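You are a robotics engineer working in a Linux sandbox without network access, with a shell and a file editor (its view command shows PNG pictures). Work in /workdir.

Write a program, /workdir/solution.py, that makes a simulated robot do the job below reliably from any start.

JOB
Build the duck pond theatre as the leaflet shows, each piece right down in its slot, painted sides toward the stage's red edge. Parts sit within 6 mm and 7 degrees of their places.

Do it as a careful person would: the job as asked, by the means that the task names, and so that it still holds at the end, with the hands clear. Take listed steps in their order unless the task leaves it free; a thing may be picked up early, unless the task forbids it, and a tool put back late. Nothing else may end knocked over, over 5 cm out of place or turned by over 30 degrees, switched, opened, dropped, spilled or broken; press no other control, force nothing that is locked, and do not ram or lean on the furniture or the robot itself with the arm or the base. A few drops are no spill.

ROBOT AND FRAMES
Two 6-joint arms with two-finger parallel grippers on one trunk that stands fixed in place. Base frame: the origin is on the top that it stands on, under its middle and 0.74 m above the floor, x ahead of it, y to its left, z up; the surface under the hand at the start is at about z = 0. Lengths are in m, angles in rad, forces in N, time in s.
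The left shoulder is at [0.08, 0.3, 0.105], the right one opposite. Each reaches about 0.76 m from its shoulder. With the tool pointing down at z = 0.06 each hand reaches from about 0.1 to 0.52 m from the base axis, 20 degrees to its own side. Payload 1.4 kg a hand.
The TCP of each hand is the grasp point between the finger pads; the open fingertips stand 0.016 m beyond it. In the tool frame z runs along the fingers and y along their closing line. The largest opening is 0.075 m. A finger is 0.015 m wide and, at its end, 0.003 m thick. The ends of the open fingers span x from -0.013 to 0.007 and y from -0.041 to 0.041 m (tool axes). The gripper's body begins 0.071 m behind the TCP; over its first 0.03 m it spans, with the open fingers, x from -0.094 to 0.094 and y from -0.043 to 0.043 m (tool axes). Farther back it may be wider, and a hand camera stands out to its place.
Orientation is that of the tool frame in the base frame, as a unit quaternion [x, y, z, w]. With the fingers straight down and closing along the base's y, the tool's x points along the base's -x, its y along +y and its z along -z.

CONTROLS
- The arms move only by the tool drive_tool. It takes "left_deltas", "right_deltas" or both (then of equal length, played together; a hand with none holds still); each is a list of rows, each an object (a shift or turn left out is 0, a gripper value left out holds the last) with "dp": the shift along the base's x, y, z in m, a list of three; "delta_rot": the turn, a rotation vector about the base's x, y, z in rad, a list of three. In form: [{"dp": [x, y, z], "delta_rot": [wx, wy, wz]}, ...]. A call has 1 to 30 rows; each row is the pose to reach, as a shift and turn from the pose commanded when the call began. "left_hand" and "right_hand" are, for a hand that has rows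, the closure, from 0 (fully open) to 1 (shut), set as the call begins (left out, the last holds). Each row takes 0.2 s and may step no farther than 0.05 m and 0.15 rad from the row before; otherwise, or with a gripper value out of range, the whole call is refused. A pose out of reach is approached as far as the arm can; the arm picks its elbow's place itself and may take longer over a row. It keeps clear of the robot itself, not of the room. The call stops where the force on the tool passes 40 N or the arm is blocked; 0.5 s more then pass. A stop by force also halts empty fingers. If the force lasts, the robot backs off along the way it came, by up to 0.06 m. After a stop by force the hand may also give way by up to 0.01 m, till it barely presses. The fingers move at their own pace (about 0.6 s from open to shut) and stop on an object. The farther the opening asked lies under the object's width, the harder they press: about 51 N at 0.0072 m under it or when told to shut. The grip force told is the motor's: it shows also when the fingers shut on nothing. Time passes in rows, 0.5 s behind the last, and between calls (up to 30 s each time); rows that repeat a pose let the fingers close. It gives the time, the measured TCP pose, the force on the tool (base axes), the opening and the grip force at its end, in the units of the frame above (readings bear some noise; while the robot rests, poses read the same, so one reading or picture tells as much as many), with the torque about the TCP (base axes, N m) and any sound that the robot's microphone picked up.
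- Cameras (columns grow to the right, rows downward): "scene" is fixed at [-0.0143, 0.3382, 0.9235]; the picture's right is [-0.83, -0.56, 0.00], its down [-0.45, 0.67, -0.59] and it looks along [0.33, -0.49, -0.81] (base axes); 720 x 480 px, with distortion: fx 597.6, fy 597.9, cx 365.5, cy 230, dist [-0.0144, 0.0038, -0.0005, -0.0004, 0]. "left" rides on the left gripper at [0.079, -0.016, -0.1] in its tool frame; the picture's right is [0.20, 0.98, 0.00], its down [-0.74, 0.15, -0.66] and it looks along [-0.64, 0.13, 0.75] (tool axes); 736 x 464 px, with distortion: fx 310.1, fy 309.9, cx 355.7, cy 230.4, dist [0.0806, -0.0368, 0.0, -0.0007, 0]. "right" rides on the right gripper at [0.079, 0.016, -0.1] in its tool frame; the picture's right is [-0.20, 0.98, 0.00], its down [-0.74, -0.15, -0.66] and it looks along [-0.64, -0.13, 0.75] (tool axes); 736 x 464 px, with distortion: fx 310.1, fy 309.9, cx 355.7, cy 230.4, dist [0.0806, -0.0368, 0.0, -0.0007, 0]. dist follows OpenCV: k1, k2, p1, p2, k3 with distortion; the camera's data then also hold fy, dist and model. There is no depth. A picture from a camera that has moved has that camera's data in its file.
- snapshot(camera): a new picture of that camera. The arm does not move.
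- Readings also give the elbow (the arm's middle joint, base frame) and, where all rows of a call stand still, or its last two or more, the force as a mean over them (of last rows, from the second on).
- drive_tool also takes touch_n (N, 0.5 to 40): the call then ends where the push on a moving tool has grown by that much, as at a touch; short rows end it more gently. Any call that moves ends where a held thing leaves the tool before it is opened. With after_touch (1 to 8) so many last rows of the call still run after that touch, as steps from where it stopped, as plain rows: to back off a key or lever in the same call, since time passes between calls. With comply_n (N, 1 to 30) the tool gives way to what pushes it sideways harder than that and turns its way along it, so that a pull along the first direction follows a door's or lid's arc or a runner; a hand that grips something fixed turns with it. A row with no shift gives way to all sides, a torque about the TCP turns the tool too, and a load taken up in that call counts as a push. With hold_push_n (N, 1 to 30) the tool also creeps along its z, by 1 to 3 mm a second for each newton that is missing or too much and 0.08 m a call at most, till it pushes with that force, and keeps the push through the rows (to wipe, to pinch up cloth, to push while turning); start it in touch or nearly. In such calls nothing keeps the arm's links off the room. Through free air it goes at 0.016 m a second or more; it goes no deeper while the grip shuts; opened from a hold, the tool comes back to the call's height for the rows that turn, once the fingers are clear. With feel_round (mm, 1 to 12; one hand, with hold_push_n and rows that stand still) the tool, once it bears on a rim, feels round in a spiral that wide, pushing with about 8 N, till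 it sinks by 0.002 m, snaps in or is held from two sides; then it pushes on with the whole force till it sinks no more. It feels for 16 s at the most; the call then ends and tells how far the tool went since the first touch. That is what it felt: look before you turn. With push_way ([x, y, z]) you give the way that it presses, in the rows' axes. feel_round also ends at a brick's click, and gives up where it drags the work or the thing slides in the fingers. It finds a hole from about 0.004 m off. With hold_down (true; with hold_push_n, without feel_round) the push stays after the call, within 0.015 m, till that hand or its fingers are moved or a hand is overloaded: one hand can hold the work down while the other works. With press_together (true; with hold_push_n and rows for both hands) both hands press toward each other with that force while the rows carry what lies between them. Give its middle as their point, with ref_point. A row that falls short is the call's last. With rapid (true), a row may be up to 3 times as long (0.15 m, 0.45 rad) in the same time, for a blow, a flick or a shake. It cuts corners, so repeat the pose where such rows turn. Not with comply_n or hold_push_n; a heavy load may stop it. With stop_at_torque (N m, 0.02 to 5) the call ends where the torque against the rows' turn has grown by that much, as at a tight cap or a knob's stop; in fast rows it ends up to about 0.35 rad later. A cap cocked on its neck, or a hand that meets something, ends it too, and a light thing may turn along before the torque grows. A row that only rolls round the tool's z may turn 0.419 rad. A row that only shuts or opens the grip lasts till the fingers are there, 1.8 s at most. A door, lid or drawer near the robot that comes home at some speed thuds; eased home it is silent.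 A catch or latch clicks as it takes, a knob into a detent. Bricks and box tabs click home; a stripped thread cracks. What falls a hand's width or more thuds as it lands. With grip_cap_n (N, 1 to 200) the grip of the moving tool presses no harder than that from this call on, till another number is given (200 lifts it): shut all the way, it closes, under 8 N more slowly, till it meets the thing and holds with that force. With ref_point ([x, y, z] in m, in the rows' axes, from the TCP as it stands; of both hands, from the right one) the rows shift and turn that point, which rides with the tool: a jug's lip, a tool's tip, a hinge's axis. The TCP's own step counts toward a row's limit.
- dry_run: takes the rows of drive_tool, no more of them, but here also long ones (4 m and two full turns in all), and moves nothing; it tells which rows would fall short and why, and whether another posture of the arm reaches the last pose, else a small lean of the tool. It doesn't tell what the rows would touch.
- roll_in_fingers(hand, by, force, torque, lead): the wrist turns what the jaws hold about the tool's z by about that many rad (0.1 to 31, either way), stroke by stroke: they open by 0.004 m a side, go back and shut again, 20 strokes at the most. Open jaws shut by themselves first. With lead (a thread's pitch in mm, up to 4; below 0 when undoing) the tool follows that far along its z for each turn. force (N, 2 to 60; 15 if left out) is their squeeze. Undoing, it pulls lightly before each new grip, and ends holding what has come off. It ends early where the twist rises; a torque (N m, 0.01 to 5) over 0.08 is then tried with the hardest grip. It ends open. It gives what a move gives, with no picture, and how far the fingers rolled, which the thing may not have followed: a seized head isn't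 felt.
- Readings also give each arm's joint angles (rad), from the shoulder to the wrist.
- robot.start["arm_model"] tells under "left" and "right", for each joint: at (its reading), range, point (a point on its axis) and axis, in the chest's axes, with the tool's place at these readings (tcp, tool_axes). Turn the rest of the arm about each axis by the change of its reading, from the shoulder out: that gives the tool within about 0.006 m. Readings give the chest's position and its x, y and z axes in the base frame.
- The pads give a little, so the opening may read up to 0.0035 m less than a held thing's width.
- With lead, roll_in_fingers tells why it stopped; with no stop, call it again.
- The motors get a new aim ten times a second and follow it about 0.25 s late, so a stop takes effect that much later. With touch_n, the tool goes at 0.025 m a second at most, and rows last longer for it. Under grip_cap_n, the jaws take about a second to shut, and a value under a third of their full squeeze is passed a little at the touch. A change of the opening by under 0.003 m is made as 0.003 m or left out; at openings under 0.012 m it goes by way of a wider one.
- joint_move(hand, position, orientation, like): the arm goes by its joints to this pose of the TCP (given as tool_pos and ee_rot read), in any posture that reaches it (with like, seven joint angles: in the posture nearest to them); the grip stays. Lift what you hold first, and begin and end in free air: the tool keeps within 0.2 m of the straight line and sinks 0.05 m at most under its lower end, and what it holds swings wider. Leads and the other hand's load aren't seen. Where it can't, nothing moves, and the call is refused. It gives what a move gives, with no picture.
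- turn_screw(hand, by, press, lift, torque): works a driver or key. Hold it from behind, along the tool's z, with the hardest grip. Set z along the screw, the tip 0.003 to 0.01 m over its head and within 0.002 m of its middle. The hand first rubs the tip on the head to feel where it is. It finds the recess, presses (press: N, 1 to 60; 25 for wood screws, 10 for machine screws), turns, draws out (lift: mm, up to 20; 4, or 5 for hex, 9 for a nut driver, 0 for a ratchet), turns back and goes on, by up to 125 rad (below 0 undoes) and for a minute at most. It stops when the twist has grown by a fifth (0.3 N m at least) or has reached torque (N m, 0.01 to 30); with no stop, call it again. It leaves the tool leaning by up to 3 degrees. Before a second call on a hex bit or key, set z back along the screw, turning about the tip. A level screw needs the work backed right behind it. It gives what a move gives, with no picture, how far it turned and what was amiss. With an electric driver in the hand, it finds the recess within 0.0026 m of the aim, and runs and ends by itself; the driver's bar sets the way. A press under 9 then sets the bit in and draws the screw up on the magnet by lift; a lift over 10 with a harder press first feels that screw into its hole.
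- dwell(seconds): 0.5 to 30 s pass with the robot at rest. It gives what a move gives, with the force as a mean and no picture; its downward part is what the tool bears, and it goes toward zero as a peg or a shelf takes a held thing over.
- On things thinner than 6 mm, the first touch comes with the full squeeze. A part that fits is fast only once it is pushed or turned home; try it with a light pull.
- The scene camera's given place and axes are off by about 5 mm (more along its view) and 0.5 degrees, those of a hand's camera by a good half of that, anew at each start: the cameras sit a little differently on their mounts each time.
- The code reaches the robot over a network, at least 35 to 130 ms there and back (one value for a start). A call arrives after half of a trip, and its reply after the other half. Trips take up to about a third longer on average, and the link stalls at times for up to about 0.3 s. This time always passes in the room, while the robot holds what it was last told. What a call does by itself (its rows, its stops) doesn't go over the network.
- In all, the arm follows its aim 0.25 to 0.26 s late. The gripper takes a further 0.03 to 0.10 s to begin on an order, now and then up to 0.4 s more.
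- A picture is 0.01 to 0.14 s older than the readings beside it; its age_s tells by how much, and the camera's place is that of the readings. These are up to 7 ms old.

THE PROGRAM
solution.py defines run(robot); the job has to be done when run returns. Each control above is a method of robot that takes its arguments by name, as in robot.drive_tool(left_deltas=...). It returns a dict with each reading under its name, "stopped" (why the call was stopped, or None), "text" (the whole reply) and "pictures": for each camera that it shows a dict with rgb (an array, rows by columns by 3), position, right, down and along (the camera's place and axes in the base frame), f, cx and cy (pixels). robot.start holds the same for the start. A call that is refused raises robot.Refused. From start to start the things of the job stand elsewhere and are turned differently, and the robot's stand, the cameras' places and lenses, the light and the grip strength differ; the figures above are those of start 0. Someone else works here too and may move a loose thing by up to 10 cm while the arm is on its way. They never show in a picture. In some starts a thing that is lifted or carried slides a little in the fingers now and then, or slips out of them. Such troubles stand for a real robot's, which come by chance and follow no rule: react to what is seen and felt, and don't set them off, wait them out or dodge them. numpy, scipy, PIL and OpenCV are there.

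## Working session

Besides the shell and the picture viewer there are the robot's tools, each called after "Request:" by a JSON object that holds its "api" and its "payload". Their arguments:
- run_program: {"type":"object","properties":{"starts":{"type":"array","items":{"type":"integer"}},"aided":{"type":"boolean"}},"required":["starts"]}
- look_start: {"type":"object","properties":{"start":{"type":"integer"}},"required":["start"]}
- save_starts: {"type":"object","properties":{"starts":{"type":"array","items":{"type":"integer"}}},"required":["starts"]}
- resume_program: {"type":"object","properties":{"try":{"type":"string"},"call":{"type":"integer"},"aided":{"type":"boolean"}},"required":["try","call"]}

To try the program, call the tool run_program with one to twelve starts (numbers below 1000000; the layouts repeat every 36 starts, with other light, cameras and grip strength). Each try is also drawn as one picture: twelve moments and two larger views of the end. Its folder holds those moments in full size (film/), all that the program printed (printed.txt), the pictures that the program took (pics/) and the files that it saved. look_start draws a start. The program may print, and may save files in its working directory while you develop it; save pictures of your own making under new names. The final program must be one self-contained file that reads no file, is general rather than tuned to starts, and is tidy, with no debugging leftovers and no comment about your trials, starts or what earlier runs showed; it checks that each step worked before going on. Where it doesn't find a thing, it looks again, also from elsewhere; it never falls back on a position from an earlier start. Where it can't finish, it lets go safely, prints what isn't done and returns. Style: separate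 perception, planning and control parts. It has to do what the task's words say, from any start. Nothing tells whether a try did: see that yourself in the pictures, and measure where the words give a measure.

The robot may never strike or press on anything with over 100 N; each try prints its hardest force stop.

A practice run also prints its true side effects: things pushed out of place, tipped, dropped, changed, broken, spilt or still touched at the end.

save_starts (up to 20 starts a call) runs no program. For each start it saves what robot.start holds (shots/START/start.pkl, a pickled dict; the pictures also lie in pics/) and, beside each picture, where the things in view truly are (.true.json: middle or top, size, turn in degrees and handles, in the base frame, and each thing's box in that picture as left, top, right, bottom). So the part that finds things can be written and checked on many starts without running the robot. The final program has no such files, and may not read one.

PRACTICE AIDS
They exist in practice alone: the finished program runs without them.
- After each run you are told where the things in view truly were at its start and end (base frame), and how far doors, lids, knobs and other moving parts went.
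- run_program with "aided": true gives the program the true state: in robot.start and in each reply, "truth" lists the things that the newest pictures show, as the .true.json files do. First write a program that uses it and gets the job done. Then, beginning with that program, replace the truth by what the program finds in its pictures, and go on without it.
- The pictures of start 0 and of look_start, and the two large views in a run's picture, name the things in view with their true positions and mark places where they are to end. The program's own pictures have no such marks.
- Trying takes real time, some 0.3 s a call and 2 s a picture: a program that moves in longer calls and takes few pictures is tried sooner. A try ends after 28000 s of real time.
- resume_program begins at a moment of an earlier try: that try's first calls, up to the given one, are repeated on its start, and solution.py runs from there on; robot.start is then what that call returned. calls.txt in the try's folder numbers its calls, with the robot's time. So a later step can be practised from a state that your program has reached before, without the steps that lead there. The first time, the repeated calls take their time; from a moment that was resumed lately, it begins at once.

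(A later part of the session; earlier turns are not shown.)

Request:
{"api": "run_program", "payload": {"starts": [37,121,1094,10819,108020,720021,94,203,1825,18026,180028,360033]}}

```text
start 37: the program ran to its end; ended at 1473 s after 656 calls; force stops 0; side effects: none; picture: runs/017_start37/film.png
truly, at the start (base frame, m): sky flat middle [0.459, 0.107, 0.088], turned -90.0 degrees; hill flat middle [0.459, -0.427, 0.056], turned -90.0 degrees; apple tree middle [0.389, 0.162, 0.073], turned -90.0 degrees; cherry tree middle [0.389, 0.052, 0.073], turned -90.0 degrees; long wave strip middle [0.389, -0.427, 0.032], turned -90.0 degrees; mother duck middle [0.319, 0.161, 0.046], turned -90.0 degrees; duckling middle [0.319, 0.046, 0.034], turned -90.0 degrees; duckling middle [0.319, -0.364, 0.034], turned -90.0 degrees; short wave strip middle [0.254, 0.107, 0.026], turned -90.0 degrees; reed clump middle [0.319, -0.435, 0.046], turned -90.0 degrees; reed clump middle [0.319, -0.5, 0.046], turned -90.0 degrees; card sun middle [0.196, 0.107, 0.059], turned -90.0 degrees; curtain pillar middle [0.254, -0.382, 0.087], turned -90.0 degrees; curtain pillar middle [0.254, -0.472, 0.087], turned -90.0 degrees; star arch middle [0.439, -0.16, 0.029], turned -90.0 degrees
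truly, at the end (base frame, m): sky flat middle [0.359, -0.16, 0.093], turned -90.0 degrees; hill flat middle [0.331, -0.16, 0.061], turned -90.0 degrees; apple tree middle [0.306, -0.094, 0.078], turned -90.0 degrees; cherry tree middle [0.303, -0.226, 0.078], turned -89.0 degrees; long wave strip middle [0.275, -0.161, 0.037], turned -90.0 degrees; mother duck middle [0.247, -0.116, 0.051], turned -90.0 degrees; short wave strip middle [0.219, -0.161, 0.031], turned -90.0 degrees; reed clump middle [0.219, -0.237, 0.051], turned -90.0 degrees; card sun middle [0.359, -0.212, 0.161], turned -90.0 degrees; curtain pillar middle [0.193, -0.052, 0.092], turned -90.0 degrees; curtain pillar middle [0.193, -0.268, 0.092], turned -90.0 degrees; star arch middle [0.193, -0.161, 0.177], turned -90.0 degrees
UNFINISHED []
calls 656 real 2372 in calls 1950 cpu 259 MB 221

start 121: the program ran to its end; ended at 1363 s after 592 calls; force stops 0; side effects: none; picture: runs/017_start121/film.png
truly, at the start (base frame, m): sky flat middle [0.459, 0.107, 0.088], turned -90.0 degrees; hill flat middle [0.459, -0.427, 0.056], turned -90.0 degrees; apple tree middle [0.389, 0.162, 0.073], turned -90.0 degrees; cherry tree middle [0.389, 0.052, 0.073], turned -90.0 degrees; long wave strip middle [0.389, -0.427, 0.032], turned -90.0 degrees; mother duck middle [0.319, 0.161, 0.046], turned -90.0 degrees; duckling middle [0.319, 0.046, 0.034], turned -90.0 degrees; duckling middle [0.319, -0.364, 0.034], turned -90.0 degrees; short wave strip middle [0.254, 0.107, 0.026], turned -90.0 degrees; reed clump middle [0.319, -0.435, 0.046], turned -90.0 degrees; reed clump middle [0.319, -0.5, 0.046], turned -90.0 degrees; card sun middle [0.196, 0.107, 0.059], turned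 -90.0 degrees; curtain pillar middle [0.254, -0.382, 0.087], turned -90.0 degrees; curtain pillar middle [0.254, -0.472, 0.087], turned -90.0 degrees; star arch middle [0.439, -0.16, 0.029], turned -90.0 degrees
truly, at the end (base frame, m): sky flat middle [0.359, -0.161, 0.093], turned -90.0 degrees; hill flat middle [0.331, -0.16, 0.061], turned -90.0 degrees; apple tree middle [0.306, -0.093, 0.078], turned -90.0 degrees; cherry tree middle [0.303, -0.226, 0.078], turned -89.0 degrees; long wave strip middle [0.275, -0.16, 0.037], turned -90.0 degrees; short wave strip middle [0.219, -0.16, 0.031], turned -90.0 degrees; reed clump middle [0.219, -0.236, 0.051], turned -90.0 degrees; card sun middle [0.359, -0.212, 0.161], turned -90.0 degrees; curtain pillar middle [0.193, -0.052, 0.092], turned -90.0 degrees; curtain pillar middle [0.193, -0.268, 0.092], turned -90.0 degrees; star arch middle [0.193, -0.16, 0.177], turned -90.0 degrees
UNFINISHED []
calls 592 real 2166 in calls 1756 cpu 251 MB 219

start 1094: the program ran to its end; ended at 1382 s after 591 calls; force stops 0; side effects: none; picture: runs/017_start1094/film.png
truly, at the start (base frame, m): sky flat middle [0.459, 0.107, 0.088], turned -90.0 degrees; hill flat middle [0.459, -0.427, 0.056], turned -90.0 degrees; apple tree middle [0.389, 0.162, 0.073], turned -90.0 degrees; cherry tree middle [0.389, 0.052, 0.073], turned -90.0 degrees; long wave strip middle [0.389, -0.427, 0.032], turned -90.0 degrees; mother duck middle [0.319, 0.161, 0.046], turned -90.0 degrees; duckling middle [0.319, 0.046, 0.034], turned -90.0 degrees; duckling middle [0.319, -0.364, 0.034], turned -90.0 degrees; short wave strip middle [0.254, 0.107, 0.026], turned -90.0 degrees; reed clump middle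 [0.319, -0.435, 0.046], turned -90.0 degrees; reed clump middle [0.319, -0.5, 0.046], turned -90.0 degrees; card sun middle [0.196, 0.107, 0.059], turned -90.0 degrees; curtain pillar middle [0.254, -0.382, 0.087], turned -90.0 degrees; curtain pillar middle [0.254, -0.472, 0.087], turned -90.0 degrees; star arch middle [0.439, -0.16, 0.029], turned -90.0 degrees
truly, at the end (base frame, m): sky flat middle [0.359, -0.16, 0.093], turned -90.0 degrees; hill flat middle [0.331, -0.16, 0.061], turned -90.0 degrees; apple tree middle [0.303, -0.094, 0.078], turned -90.0 degrees; cherry tree middle [0.303, -0.226, 0.078], turned -90.0 degrees; long wave strip middle [0.275, -0.16, 0.037], turned -90.0 degrees; mother duck middle [0.247, -0.116, 0.051], turned -90.0 degrees; duckling middle [0.247, -0.175, 0.039], turned -90.0 degrees; duckling middle [0.247, -0.219, 0.039], turned -90.0 degrees; short wave strip middle [0.219, -0.16, 0.031], turned -90.0 degrees; reed clump middle [0.219, -0.236, 0.051], turned -90.0 degrees; card sun middle [0.359, -0.213, 0.161], turned -90.0 degrees; curtain pillar middle [0.193, -0.052, 0.092], turned -90.0 degrees; curtain pillar middle [0.193, -0.268, 0.092], turned -90.0 degrees; star arch middle [0.193, -0.161, 0.177], turned -90.0 degrees
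UNFINISHED []
calls 591 real 2234 in calls 1835 cpu 229 MB 219

start 10819: the program ran to its end; ended at 1349 s after 600 calls; force stops 0; side effects: none; picture: runs/017_start10819/film.png
truly, at the start (base frame, m): sky flat middle [0.459, 0.107, 0.088], turned -90.0 degrees; hill flat middle [0.459, -0.427, 0.056], turned -90.0 degrees; apple tree middle [0.389, 0.162, 0.073], turned -90.0 degrees; cherry tree middle [0.389, 0.052, 0.073], turned -90.0 degrees; long wave strip middle [0.389, -0.427, 0.032], turned -90.0 degrees; mother duck middle [0.319, 0.161, 0.046], turned -90.0 degrees; duckling middle [0.319, 0.046, 0.034], turned -90.0 degrees; duckling middle [0.319, -0.364, 0.034], turned -90.0 degrees; short wave strip middle [0.254, 0.107, 0.026], turned -90.0 degrees; reed clump middle [0.319, -0.435, 0.046], turned -90.0 degrees; reed clump middle [0.319, -0.5, 0.046], turned -90.0 degrees; card sun middle [0.196, 0.107, 0.059], turned -90.0 degrees; curtain pillar middle [0.254, -0.382, 0.087], turned -90.0 degrees; curtain pillar middle [0.254, -0.472, 0.087], turned -90.0 degrees; star arch middle [0.439, -0.16, 0.029], turned -90.0 degrees
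truly, at the end (base frame, m): sky flat middle [0.359, -0.161, 0.093], turned -90.0 degrees; hill flat middle [0.331, -0.16, 0.061], turned -90.0 degrees; apple tree middle [0.306, -0.094, 0.078], turned -90.0 degrees; cherry tree middle [0.303, -0.226, 0.078], turned -90.0 degrees; long wave strip middle [0.275, -0.16, 0.037], turned -90.0 degrees; mother duck middle [0.247, -0.116, 0.051], turned -90.0 degrees; duckling middle [0.247, -0.175, 0.039], turned -90.0 degrees; duckling middle [0.247, -0.219, 0.039], turned -90.0 degrees; short wave strip middle [0.219, -0.16, 0.031], turned -90.0 degrees; reed clump middle [0.219, -0.236, 0.051], turned -90.0 degrees; card sun middle [0.359, -0.212, 0.161], turned -90.0 degrees; curtain pillar middle [0.193, -0.052, 0.092], turned -90.0 degrees; curtain pillar middle [0.193, -0.268, 0.092], turned -90.0 degrees; star arch middle [0.193, -0.161, 0.177], turned -90.0 degrees
UNFINISHED []
calls 600 real 2171 in calls 1775 cpu 237 MB 219

start 108020: the program ran to its end; ended at 1742 s after 771 calls; force stops 0; side effects: none; picture: runs/017_start108020/film.png
truly, at the start (base frame, m): sky flat middle [0.459, 0.107, 0.088], turned -90.0 degrees; hill flat middle [0.459, -0.427, 0.056], turned -90.0 degrees; apple tree middle [0.389, 0.162, 0.073], turned -90.0 degrees; cherry tree middle [0.389, 0.052, 0.073], turned -90.0 degrees; long wave strip middle [0.389, -0.427, 0.032], turned -90.0 degrees; mother duck middle [0.319, 0.161, 0.046], turned -90.0 degrees; duckling middle [0.319, 0.046, 0.034], turned -90.0 degrees; duckling middle [0.319, -0.364, 0.034], turned -90.0 degrees; short wave strip middle [0.254, 0.107, 0.026], turned -90.0 degrees; reed clump middle [0.319, -0.435, 0.046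], turned -90.0 degrees; reed clump middle [0.319, -0.5, 0.046], turned -90.0 degrees; card sun middle [0.196, 0.107, 0.059], turned -90.0 degrees; curtain pillar middle [0.254, -0.382, 0.087], turned -90.0 degrees; curtain pillar middle [0.254, -0.472, 0.087], turned -90.0 degrees; star arch middle [0.439, -0.16, 0.029], turned -90.0 degrees
truly, at the end (base frame, m): sky flat middle [0.359, -0.161, 0.093], turned -90.0 degrees; hill flat middle [0.331, -0.16, 0.061], turned -90.0 degrees; apple tree middle [0.306, -0.094, 0.078], turned -90.0 degrees; cherry tree middle [0.303, -0.226, 0.078], turned -89.0 degrees; long wave strip middle [0.275, -0.161, 0.037], turned -90.0 degrees; duckling middle [0.247, -0.176, 0.039], turned -90.0 degrees; duckling middle [0.247, -0.219, 0.039], turned -90.0 degrees; short wave strip middle [0.219, -0.16, 0.031], turned -90.0 degrees; reed clump middle [0.219, -0.236, 0.051], turned -90.0 degrees; card sun middle [0.359, -0.212, 0.161], turned -90.0 degrees; curtain pillar middle [0.193, -0.053, 0.092], turned -90.0 degrees; curtain pillar middle [0.193, -0.268, 0.092], turned -90.0 degrees; star arch middle [0.193, -0.161, 0.177], turned -90.0 degrees
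Trying again: the first duckling is not where it was
Trying again: the first duckling is not down in its seat
Trying again: the first duckling is not down in its seat
Trying again: the first duckling is not down in its seat
Trying again: the first duckling is not down in its seat
UNFINISHED []
calls 771 real 2759 in calls 2306 cpu 309 MB 219

start 720021: the program ran to its end; ended at 1406 s after 619 calls; force stops 0; side effects: none; picture: runs/017_start720021/film.png
truly, at the start (base frame, m): sky flat middle [0.509, 0.107, 0.088], turned -90.0 degrees; hill flat middle [0.509, -0.427, 0.056], turned -90.0 degrees; apple tree middle [0.439, 0.162, 0.073], turned -90.0 degrees; cherry tree middle [0.439, 0.052, 0.073], turned -90.0 degrees; long wave strip middle [0.439, -0.427, 0.032], turned -90.0 degrees; mother duck middle [0.369, 0.161, 0.046], turned -90.0 degrees; duckling middle [0.369, 0.046, 0.034], turned -90.0 degrees; duckling middle [0.369, -0.364, 0.034], turned -90.0 degrees; short wave strip middle [0.304, 0.107, 0.026], turned -90.0 degrees; reed clump middle [0.369, -0.435, 0.046], turned -90.0 degrees; reed clump middle [0.369, -0.5, 0.046], turned -90.0 degrees; card sun middle [0.246, 0.107, 0.059], turned -90.0 degrees; curtain pillar middle [0.304, -0.382, 0.087], turned -90.0 degrees; curtain pillar middle [0.304, -0.472, 0.087], turned -90.0 degrees; star arch middle [0.489, -0.16, 0.029], turned -90.0 degrees; theatre stage middle [0.327, -0.16, 0.019], turned -90.0 degrees
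truly, at the end (base frame, m): sky flat middle [0.409, -0.161, 0.093], turned -90.0 degrees; hill flat middle [0.381, -0.161, 0.061], turned -90.0 degrees; apple tree middle [0.353, -0.095, 0.078], turned -90.0 degrees; cherry tree middle [0.353, -0.226, 0.078], turned -90.0 degrees; long wave strip middle [0.325, -0.16, 0.037], turned -90.0 degrees; mother duck middle [0.297, -0.116, 0.051], turned -90.0 degrees; duckling middle [0.297, -0.175, 0.039], turned -90.0 degrees; duckling middle [0.297, -0.219, 0.039], turned -90.0 degrees; short wave strip middle [0.269, -0.161, 0.031], turned -90.0 degrees; reed clump middle [0.269, -0.085, 0.051], turned -90.0 degrees; card sun middle [0.409, -0.212, 0.161], turned -90.0 degrees; curtain pillar middle [0.243, -0.053, 0.092], turned -90.0 degrees; curtain pillar middle [0.243, -0.268, 0.092], turned -90.0 degrees; star arch middle [0.243, -0.161, 0.177], turned -90.0 degrees
UNFINISHED []
calls 619 real 2239 in calls 1806 cpu 258 MB 219

start 94: the program ran to its end; ended at 1437 s after 589 calls; force stops 0; side effects: none; picture: runs/017_start94/film.png
truly, at the start (base frame, m): sky flat middle [0.459, 0.107, 0.088], turned -90.0 degrees; hill flat middle [0.459, -0.427, 0.056], turned -90.0 degrees; apple tree middle [0.389, 0.162, 0.073], turned -90.0 degrees; cherry tree middle [0.389, 0.052, 0.073], turned -90.0 degrees; long wave strip middle [0.389, -0.427, 0.032], turned -90.0 degrees; mother duck middle [0.319, 0.161, 0.046], turned -90.0 degrees; duckling middle [0.319, 0.046, 0.034], turned -90.0 degrees; duckling middle [0.319, -0.364, 0.034], turned -90.0 degrees; short wave strip middle [0.254, 0.107, 0.026], turned -90.0 degrees; reed clump middle [0.319, -0.435, 0.046], turned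 -90.0 degrees; reed clump middle [0.319, -0.5, 0.046], turned -90.0 degrees; card sun middle [0.196, 0.107, 0.059], turned -90.0 degrees; curtain pillar middle [0.254, -0.382, 0.087], turned -90.0 degrees; curtain pillar middle [0.254, -0.472, 0.087], turned -90.0 degrees; star arch middle [0.439, -0.16, 0.029], turned -90.0 degrees
truly, at the end (base frame, m): sky flat middle [0.359, -0.161, 0.093], turned -90.0 degrees; hill flat middle [0.331, -0.16, 0.061], turned -90.0 degrees; apple tree middle [0.306, -0.094, 0.078], turned -90.0 degrees; cherry tree middle [0.303, -0.227, 0.078], turned -90.0 degrees; long wave strip middle [0.275, -0.16, 0.037], turned -90.0 degrees; mother duck middle [0.247, -0.116, 0.051], turned -90.0 degrees; duckling middle [0.247, -0.175, 0.039], turned -90.0 degrees; duckling middle [0.247, -0.219, 0.039], turned -90.0 degrees; short wave strip middle [0.219, -0.16, 0.031], turned -90.0 degrees; reed clump middle [0.219, -0.237, 0.051], turned -90.0 degrees; card sun middle [0.359, -0.212, 0.161], turned -90.0 degrees; curtain pillar middle [0.193, -0.052, 0.092], turned -90.0 degrees; curtain pillar middle [0.193, -0.269, 0.092], turned -90.0 degrees; star arch middle [0.193, -0.161, 0.177], turned -90.0 degrees
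UNFINISHED []
calls 589 real 2253 in calls 1841 cpu 239 MB 219

start 203: the program ran to its end; ended at 1365 s after 604 calls; force stops 0; side effects: none; picture: runs/017_start203/film.png
truly, at the start (base frame, m): sky flat middle [0.509, 0.107, 0.088], turned -90.0 degrees; hill flat middle [0.509, -0.427, 0.056], turned -90.0 degrees; apple tree middle [0.439, 0.162, 0.073], turned -90.0 degrees; cherry tree middle [0.439, 0.052, 0.073], turned -90.0 degrees; long wave strip middle [0.439, -0.427, 0.032], turned -90.0 degrees; mother duck middle [0.369, 0.161, 0.046], turned -90.0 degrees; duckling middle [0.369, 0.046, 0.034], turned -90.0 degrees; duckling middle [0.369, -0.364, 0.034], turned -90.0 degrees; short wave strip middle [0.304, 0.107, 0.026], turned -90.0 degrees; reed clump middle [0.369, -0.435, 0.046], turned -90.0 degrees; reed clump middle [0.369, -0.5, 0.046], turned -90.0 degrees; card sun middle [0.246, 0.107, 0.059], turned -90.0 degrees; curtain pillar middle [0.304, -0.382, 0.087], turned -90.0 degrees; curtain pillar middle [0.304, -0.472, 0.087], turned -90.0 degrees; star arch middle [0.489, -0.16, 0.029], turned -90.0 degrees; theatre stage middle [0.327, -0.16, 0.019], turned -90.0 degrees
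truly, at the end (base frame, m): sky flat middle [0.409, -0.16, 0.093], turned -90.0 degrees; hill flat middle [0.381, -0.159, 0.061], turned -90.0 degrees; apple tree middle [0.353, -0.095, 0.078], turned -90.0 degrees; cherry tree middle [0.353, -0.226, 0.078], turned -90.0 degrees; long wave strip middle [0.325, -0.16, 0.037], turned -90.0 degrees; mother duck middle [0.297, -0.116, 0.051], turned -90.0 degrees; duckling middle [0.297, -0.175, 0.039], turned -90.0 degrees; duckling middle [0.297, -0.219, 0.039], turned -90.0 degrees; short wave strip middle [0.269, -0.16, 0.031], turned -90.0 degrees; reed clump middle [0.269, -0.084, 0.051], turned -91.0 degrees; reed clump middle [0.269, -0.236, 0.051], turned -90.0 degrees; card sun middle [0.409, -0.211, 0.161], turned -90.0 degrees; curtain pillar middle [0.243, -0.052, 0.092], turned -90.0 degrees; curtain pillar middle [0.243, -0.268, 0.092], turned -91.0 degrees; star arch middle [0.243, -0.159, 0.177], turned -90.0 degrees
UNFINISHED []
calls 604 real 2202 in calls 1825 cpu 223 MB 219

start 1825: the program ran to its end; ended at 1381 s after 603 calls; force stops 0; side effects: none; picture: runs/017_start1825/film.png
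truly, at the start (base frame, m): sky flat middle [0.509, 0.157, 0.088], turned -90.0 degrees; hill flat middle [0.509, -0.377, 0.056], turned -90.0 degrees; apple tree middle [0.439, 0.212, 0.073], turned -90.0 degrees; cherry tree middle [0.439, 0.102, 0.073], turned -90.0 degrees; long wave strip middle [0.439, -0.377, 0.032], turned -90.0 degrees; mother duck middle [0.369, 0.211, 0.046], turned -90.0 degrees; duckling middle [0.369, 0.096, 0.034], turned -90.0 degrees; duckling middle [0.369, -0.314, 0.034], turned -90.0 degrees; short wave strip middle [0.304, 0.157, 0.026], turned -90.0 degrees; reed clump middle [0.369, -0.385, 0.046], turned -90.0 degrees; reed clump middle [0.369, -0.45, 0.046], turned -90.0 degrees; card sun middle [0.246, 0.157, 0.059], turned -90.0 degrees; curtain pillar middle [0.304, -0.332, 0.087], turned -90.0 degrees; curtain pillar middle [0.304, -0.422, 0.087], turned -90.0 degrees; star arch middle [0.489, -0.11, 0.029], turned -90.0 degrees; theatre board middle [0.374, -0.11, 0.03], turned -90.0 degrees
truly, at the end (base frame, m): sky flat middle [0.409, -0.11, 0.093], turned -90.0 degrees; hill flat middle [0.381, -0.109, 0.061], turned -90.0 degrees; apple tree middle [0.353, -0.044, 0.078], turned -90.0 degrees; cherry tree middle [0.353, -0.176, 0.078], turned -90.0 degrees; long wave strip middle [0.325, -0.11, 0.037], turned -90.0 degrees; mother duck middle [0.297, -0.066, 0.051], turned -90.0 degrees; duckling middle [0.297, -0.169, 0.039], turned -90.0 degrees; short wave strip middle [0.269, -0.11, 0.031], turned -90.0 degrees; reed clump middle [0.269, -0.034, 0.051], turned -89.0 degrees; reed clump middle [0.269, -0.186, 0.051], turned -90.0 degrees; card sun middle [0.409, -0.162, 0.161], turned -90.0 degrees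; curtain pillar middle [0.243, -0.002, 0.092], turned -90.0 degrees; curtain pillar middle [0.243, -0.217, 0.092], turned -90.0 degrees; star arch middle [0.243, -0.11, 0.177], turned -90.0 degrees
UNFINISHED []
calls 603 real 2177 in calls 1791 cpu 229 MB 218

start 18026: the program ran to its end; ended at 1323 s after 588 calls; force stops 0; side effects: none; picture: runs/017_start18026/film.png
truly, at the start (base frame, m): sky flat middle [0.459, 0.207, 0.088], turned -90.0 degrees; hill flat middle [0.459, -0.327, 0.056], turned -90.0 degrees; apple tree middle [0.389, 0.262, 0.073], turned -90.0 degrees; cherry tree middle [0.389, 0.152, 0.073], turned -90.0 degrees; long wave strip middle [0.389, -0.327, 0.032], turned -90.0 degrees; mother duck middle [0.319, 0.261, 0.046], turned -90.0 degrees; duckling middle [0.319, 0.146, 0.034], turned -90.0 degrees; duckling middle [0.319, -0.264, 0.034], turned -90.0 degrees; short wave strip middle [0.254, 0.207, 0.026], turned -90.0 degrees; reed clump middle [0.319, -0.335, 0.046], turned -90.0 degrees; reed clump middle [0.319, -0.4, 0.046], turned -90.0 degrees; curtain pillar middle [0.254, -0.281, 0.087], turned -90.0 degrees; curtain pillar middle [0.254, -0.372, 0.087], turned -90.0 degrees; star arch middle [0.439, -0.06, 0.029], turned -90.0 degrees; theatre board middle [0.324, -0.06, 0.03], turned -90.0 degrees; theatre stage middle [0.277, -0.06, 0.019], turned -90.0 degrees
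truly, at the end (base frame, m): sky flat middle [0.359, -0.061, 0.093], turned -90.0 degrees; hill flat middle [0.331, -0.06, 0.061], turned -90.0 degrees; apple tree middle [0.303, 0.006, 0.078], turned -90.0 degrees; cherry tree middle [0.303, -0.127, 0.078], turned -90.0 degrees; long wave strip middle [0.275, -0.06, 0.037], turned -90.0 degrees; mother duck middle [0.247, -0.016, 0.051], turned -90.0 degrees; duckling middle [0.247, -0.119, 0.039], turned -90.0 degrees; short wave strip middle [0.219, -0.06, 0.031], turned -90.0 degrees; reed clump middle [0.219, -0.136, 0.051], turned -90.0 degrees; card sun middle [0.359, -0.113, 0.161], turned -90.0 degrees; curtain pillar middle [0.193, 0.048, 0.092], turned -90.0 degrees; curtain pillar middle [0.193, -0.168, 0.092], turned -89.0 degrees; star arch middle [0.193, -0.06, 0.177], turned -90.0 degrees
UNFINISHED []
calls 588 real 2090 in calls 1709 cpu 228 MB 218

start 180028: the program ran to its end; ended at 1477 s after 621 calls; force stops 0; side effects: none; picture: runs/017_start180028/film.png
truly, at the start (base frame, m): sky flat middle [0.459, 0.057, 0.088], turned -90.0 degrees; hill flat middle [0.459, -0.477, 0.056], turned -90.0 degrees; apple tree middle [0.389, 0.112, 0.073], turned -90.0 degrees; cherry tree middle [0.389, 0.002, 0.073], turned -90.0 degrees; long wave strip middle [0.389, -0.477, 0.032], turned -90.0 degrees; mother duck middle [0.319, 0.111, 0.046], turned -90.0 degrees; duckling middle [0.319, -0.004, 0.034], turned -90.0 degrees; duckling middle [0.319, -0.414, 0.034], turned -90.0 degrees; short wave strip middle [0.254, 0.057, 0.026], turned -90.0 degrees; reed clump middle [0.319, -0.485, 0.046], turned -90.0 degrees; reed clump middle [0.319, -0.55, 0.046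], turned -90.0 degrees; card sun middle [0.196, 0.057, 0.059], turned -90.0 degrees; curtain pillar middle [0.254, -0.432, 0.087], turned -90.0 degrees; curtain pillar middle [0.254, -0.522, 0.087], turned -90.0 degrees; star arch middle [0.439, -0.21, 0.029], turned -90.0 degrees; theatre stage middle [0.277, -0.21, 0.019], turned -90.0 degrees
truly, at the end (base frame, m): sky flat middle [0.359, -0.21, 0.093], turned -90.0 degrees; hill flat middle [0.331, -0.21, 0.061], turned -90.0 degrees; apple tree middle [0.305, -0.144, 0.078], turned -90.0 degrees; cherry tree middle [0.306, -0.275, 0.078], turned -90.0 degrees; long wave strip middle [0.275, -0.21, 0.037], turned -90.0 degrees; mother duck middle [0.247, -0.166, 0.051], turned -90.0 degrees; short wave strip middle [0.219, -0.211, 0.031], turned -90.0 degrees; reed clump middle [0.219, -0.286, 0.051], turned -90.0 degrees; card sun middle [0.358, -0.262, 0.161], turned -90.0 degrees; curtain pillar middle [0.193, -0.102, 0.092], turned -91.0 degrees; curtain pillar middle [0.193, -0.318, 0.092], turned -90.0 degrees; star arch middle [0.193, -0.211, 0.177], turned -90.0 degrees; theatre stage middle [0.277, -0.21, 0.019], turned -90.0 degrees; theatre board middle [0.324, -0.21, 0.03], turned -90.0 degrees
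Trying again: the first duckling is not down in its seat
UNFINISHED []
calls 621 real 2373 in calls 1925 cpu 285 MB 231

start 360033: the program ran to its end; ended at 1345 s after 574 calls; force stops 0; side effects: none; picture: runs/017_start360033/film.png
truly, at the start (base frame, m): sky flat middle [0.459, 0.107, 0.088], turned -90.0 degrees; hill flat middle [0.459, -0.427, 0.056], turned -90.0 degrees; apple tree middle [0.389, 0.162, 0.073], turned -90.0 degrees; cherry tree middle [0.389, 0.052, 0.073], turned -90.0 degrees; long wave strip middle [0.389, -0.427, 0.032], turned -90.0 degrees; mother duck middle [0.319, 0.161, 0.046], turned -90.0 degrees; duckling middle [0.319, 0.046, 0.034], turned -90.0 degrees; duckling middle [0.319, -0.364, 0.034], turned -90.0 degrees; short wave strip middle [0.254, 0.107, 0.026], turned -90.0 degrees; reed clump middle [0.319, -0.435, 0.046], turned -90.0 degrees; reed clump middle [0.319, -0.5, 0.046], turned -90.0 degrees; card sun middle [0.196, 0.107, 0.059], turned -90.0 degrees; curtain pillar middle [0.254, -0.382, 0.087], turned -90.0 degrees; curtain pillar middle [0.254, -0.472, 0.087], turned -90.0 degrees; star arch middle [0.439, -0.16, 0.029], turned -90.0 degrees
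truly, at the end (base frame, m): sky flat middle [0.359, -0.16, 0.093], turned -90.0 degrees; hill flat middle [0.331, -0.16, 0.061], turned -90.0 degrees; apple tree middle [0.303, -0.094, 0.078], turned -90.0 degrees; cherry tree middle [0.303, -0.226, 0.078], turned -90.0 degrees; long wave strip middle [0.275, -0.16, 0.037], turned -90.0 degrees; mother duck middle [0.247, -0.116, 0.051], turned -90.0 degrees; short wave strip middle [0.219, -0.16, 0.031], turned -90.0 degrees; reed clump middle [0.219, -0.084, 0.051], turned -92.0 degrees; reed clump middle [0.219, -0.237, 0.051], turned -90.0 degrees; card sun middle [0.358, -0.212, 0.161], turned -90.0 degrees; curtain pillar middle [0.193, -0.052, 0.092], turned -90.0 degrees; curtain pillar middle [0.193, -0.268, 0.092], turned -90.0 degrees; star arch middle [0.193, -0.161, 0.177], turned -90.0 degrees
UNFINISHED []
calls 574 real 2159 in calls 1719 cpu 252 MB 219
```

```bash
cd /workdir; ls; wc -l src/*.py; cat dev/sol_full.py; cat dev/lib.py | head -60; cat dev/rig.py
```

```text
dev
pics
runs
shots
solution.py
src
start0
    19 src/p0_head.py
   263 src/p1_geometry.py
   160 src/p2_kit.py
   130 src/p3_robot.py
   268 src/p4_edges.py
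   153 src/p5_belief.py
   266 src/p6_eyes.py
   411 src/p7_plan.py
   165 src/p8_control.py
   404 src/p9_job.py
  2239 total
import sys; sys.path.insert(0,'/workdir/dev')
from rig import *
def job(b,spy):
    b.prepare(); b.build()
    checkpoint(b,'end'); print('UNFINISHED',[p.name for p in b.unfinished()])
    for h in HANDS: b.park(h)
run=rigged(job)
import os; os.environ["OPENBLAS_NUM_THREADS"]=os.environ["OMP_NUM_THREADS"]="1"
import glob,pickle,json,os,sys,time
_src="".join(open(f).read()+"\n\n" for f in sorted(glob.glob("/workdir/src/p*.py")))
if open('/workdir/dev/_all.py').read()!=_src: open('/workdir/dev/_all.py','w').write(_src)
exec(compile(_src,'/workdir/dev/_all.py','exec'))
np.set_printoptions(precision=4,suppress=True,linewidth=180)
def save(n,im): cv2.imwrite('/workdir/pics/'+n+'.png',np.ascontiguousarray(np.clip(im,0,255).astype(np.uint8)[...,::-1]))
def start(n): return pickle.load(open(f'/workdir/shots/{n}/start.pkl','rb'))
def truth(n): return json.load(open(f'/workdir/shots/{n}/pics/000_scene.true.json'))['things']
def stage_xy(n):
    t=[x for x in truth(n) if x['name']=='sky flat'][0]['centre']
    return np.array([t[0]-0.182,t[1]-0.267])
def draw(view,sets,sc=1,flip=True,text='',hid=True):
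    im=view.image.copy()
    if hid: m=view.cover<9; im[m]=im[m]*0.75+[0,0,40]
    im=cv2.resize(im,None,fx=sc,fy=sc,interpolation=cv2.INTER_CUBIC); im=np.clip(im,0,255).astype(np.uint8)
    for e in sets:
        if e.view is not view: continue
        px=view.project(e.points()); m=e.misses if e.misses is not None else np.zeros(len(e))
        for p,k in zip(px,m):
            cv2.circle(im,tuple(np.round(((p+.5)*sc-.5)*16).astype(int)),14,(0,0,255) if k<1 else (255,0,0),-1,cv2.LINE_AA,4)
    if flip: im=np.ascontiguousarray(im[::-1,::-1])
    cv2.putText(im,text,(5,18),0,0.55,(255,0,255),2)
    return im
def grid(ims,cols):
    ims=[cv2.resize(i,ims[0].shape[1::-1]) for i in ims]
    while len(ims)%cols: ims.append(ims[0]*0)
    return np.vstack([np.hstack(ims[i:i+cols]) for i in range(0,len(ims),cols)])
def ortho(view,o,u,v,w,h,scene=None):
    j,i=np.meshgrid(np.arange(w),np.arange(h))
    P=(np.array(o)+j[...,None]*np.array(u)+i[...,None]*np.array(v)).reshape(-1,3)
    m=view.project(P).reshape(h,w,2).astype(np.float32); ok=view.shows(P,1).reshape(h,w)
    return cv2.remap(view.image,m[...,0],m[...,1],cv2.INTER_CUBIC),ok
FITS=[]
def REPORT(fit,attempt): FITS.append(fit)
class Still:
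    def __init__(s,st): s.start=st
    def snapshot(s,camera): return s.start
def reads(belief,r):
    for h in HANDS: belief.read(h,CHAINS[h].solve(pose(r[h+'_tool_pos'],Rotation.from_quat(r[h+'_ee_rot']).as_matrix())),r[h+'_finger_gap'])
"""dev harness: logs calls, draws fits"""
import lib
from lib import *
import traceback
class Spy:
    def __init__(s,robot): s.r=robot; s.Refused=robot.Refused; s.start=robot.start; s.n=0; s.log=[]; s.last=robot.start; s.b=None; s.t=0; s.pic=None
    def __getattr__(s,name):
        def call(**kw):
            t=time.time(); r=getattr(s.r,name)(**kw); s.n+=1; s.t+=time.time()-t
            if name!='snapshot':
                s.last=r
                if r.get('stopped') or 'out of reach' in r['text']: both('!!',s.n,name,r.get('stopped'),[l for l in r['text'].split('\n') if ':' not in l[:24]])
            else:
                s.pic=r; os.makedirs('fits',exist_ok=True); cv2.imwrite('fits/%04d.png'%s.n,r['pictures'][kw['camera']]['rgb'][...,::-1],[16,1])
            s.log.append((name,kw,{k:v for k,v in r.items() if k not in('pictures','text')})); return r
        return call
S=dict(spy=None,views=[],quiet=False)
def log(*a,flush=True):
    with open('full.txt','a') as f: print(*a,file=f)
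def both(*a,**k):
    log(*a); print(*a,**k)
lib.print=both
def SAY(tag,*a):
    log('  [%d] %s'%(S['spy'].n,tag),*[np.array2string(x*1000,precision=1) if isinstance(x,np.ndarray) and x.shape==(6,) and i==0 else np.array2string(x,precision=1) if isinstance(x,np.ndarray) else x for i,x in enumerate(a)],flush=True)
def REPORT(fit,attempt):
    spy=S['spy']; v=fit.views[0]; b=spy.b; n=spy.n
    sup=[fit.support(t) for t in fit.targets]; d=(fit.root@fit.state).reshape(-1,6)*1000
    txt='%d %s %s'%(n,v.camera,' '.join('%s:%d/%.2f'%(getattr(t,'name','b')[:5],*x) for t,x in zip(fit.targets,sup)))
    if getattr(fit,'jolted',None): txt+=' J:'+fit.jolted.name[:5]
    log('    look',txt,' '.join(np.array2string(x,precision=1).replace('  ',' ') for x in d))
    os.makedirs('fits',exist_ok=True)
    if not os.path.exists('fits/%04d.jpg'%n): cv2.imwrite('fits/%04d.jpg'%n,draw(v,fit.sets,2,flip=v.camera!='scene',text=txt,hid=True)[...,::-1],[1,75])
    be=b.belief; pic=spy.pic['pictures'][v.camera]
    S['views'].append(dict(n=n,merit=getattr(fit,'merit',0),camera=v.camera,pose=v.pose.copy(),sup=sup,readings=dict(be.readings),gaps=dict(be.gaps),ways={k:x.copy() for k,x in be.ways.items()},
        commands={h:a.command for h,a in b.arms.items()},pieces={k:p.pose.copy() for k,p in b.world.pieces.items()},stage=b.world.stage.pose.copy(),carriers=dict(be.carriers),targets=[getattr(t,'name',None) for t in fit.targets],
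        tools={h:be.tool(h) for h in HANDS} if 'board' in be.blocks else None,pic={k:x for k,x in pic.items() if k!='rgb'}))
lib.SAY=SAY; lib.REPORT=REPORT
def rigged(job):
    def run(robot):
        spy=S['spy']=Spy(robot); t=time.time()
        try:
            spy.b=b=Builder(spy); job(b,spy)
        except Exception: traceback.print_exc(file=sys.stdout)
        finally:
            print('calls',spy.n,'real %.0f'%(time.time()-t),'in calls %.0f'%spy.t,'cpu %.0f'%time.process_time(),'MB',__import__('resource').getrusage(0).ru_maxrss//1024)
            pickle.dump(dict(log=spy.log,views=S['views']),open('log.pkl','wb'))
    return run
def folder(run,st='*'): return sorted(glob.glob('/workdir/runs/%03d_start%s'%(run,st)))[0]
class Pic(dict):
    def __missing__(s,k):
        if k!='rgb': raise KeyError(k)
        return cv2.imread(s.path)[...,::-1]
def load(run,st='*'):
    f=folder(run,st); d=pickle.load(open(f+'/log.pkl','rb'))
    for v in d['views']:
        if 'rgb' in v['pic']: v['pic']['rgb']=cv2.imdecode(v['pic']['rgb'],1)
        else: v['pic']=Pic(v['pic']); v['pic'].path=f+'/fits/%04d.png'%v['n']
    return d
def checkpoint(b,tag):
    os.makedirs('state',exist_ok=True)
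    pickle.dump(dict(belief=b.belief.__dict__,lost={k:p.lost for k,p in b.world.pieces.items()},arms={h:(a.command,a.extra,a.adrift,a.way_back) for h,a in b.arms.items()}),open('state/%04d.pkl'%S['spy'].n,'wb'))
    log('== [%d] %s t=%.0f cpu=%.0f'%(S['spy'].n,tag,S['spy'].last['time_s'],time.process_time()),flush=True)
    pickle.dump(dict(log=S['spy'].log,views=S['views']),open('log.pkl','wb'))
def restore(b,run,st,n):
    d=pickle.load(open(folder(run,st)+'/state/%04d.pkl'%n,'rb')); b.belief.__dict__.update(d['belief'])
    for k,p in b.world.pieces.items(): p.lost=d['lost'][k]
    for h,a in b.arms.items(): a.command,a.extra,a.adrift,a.way_back=d['arms'][h]
    b.world.update()
def STEP(b,p):
    S['width']=thickness(p); checkpoint(b,p.name)
    if S['spy'].n>S.get('limit',900): raise SystemError('call limit')
lib.STEP=STEP
```

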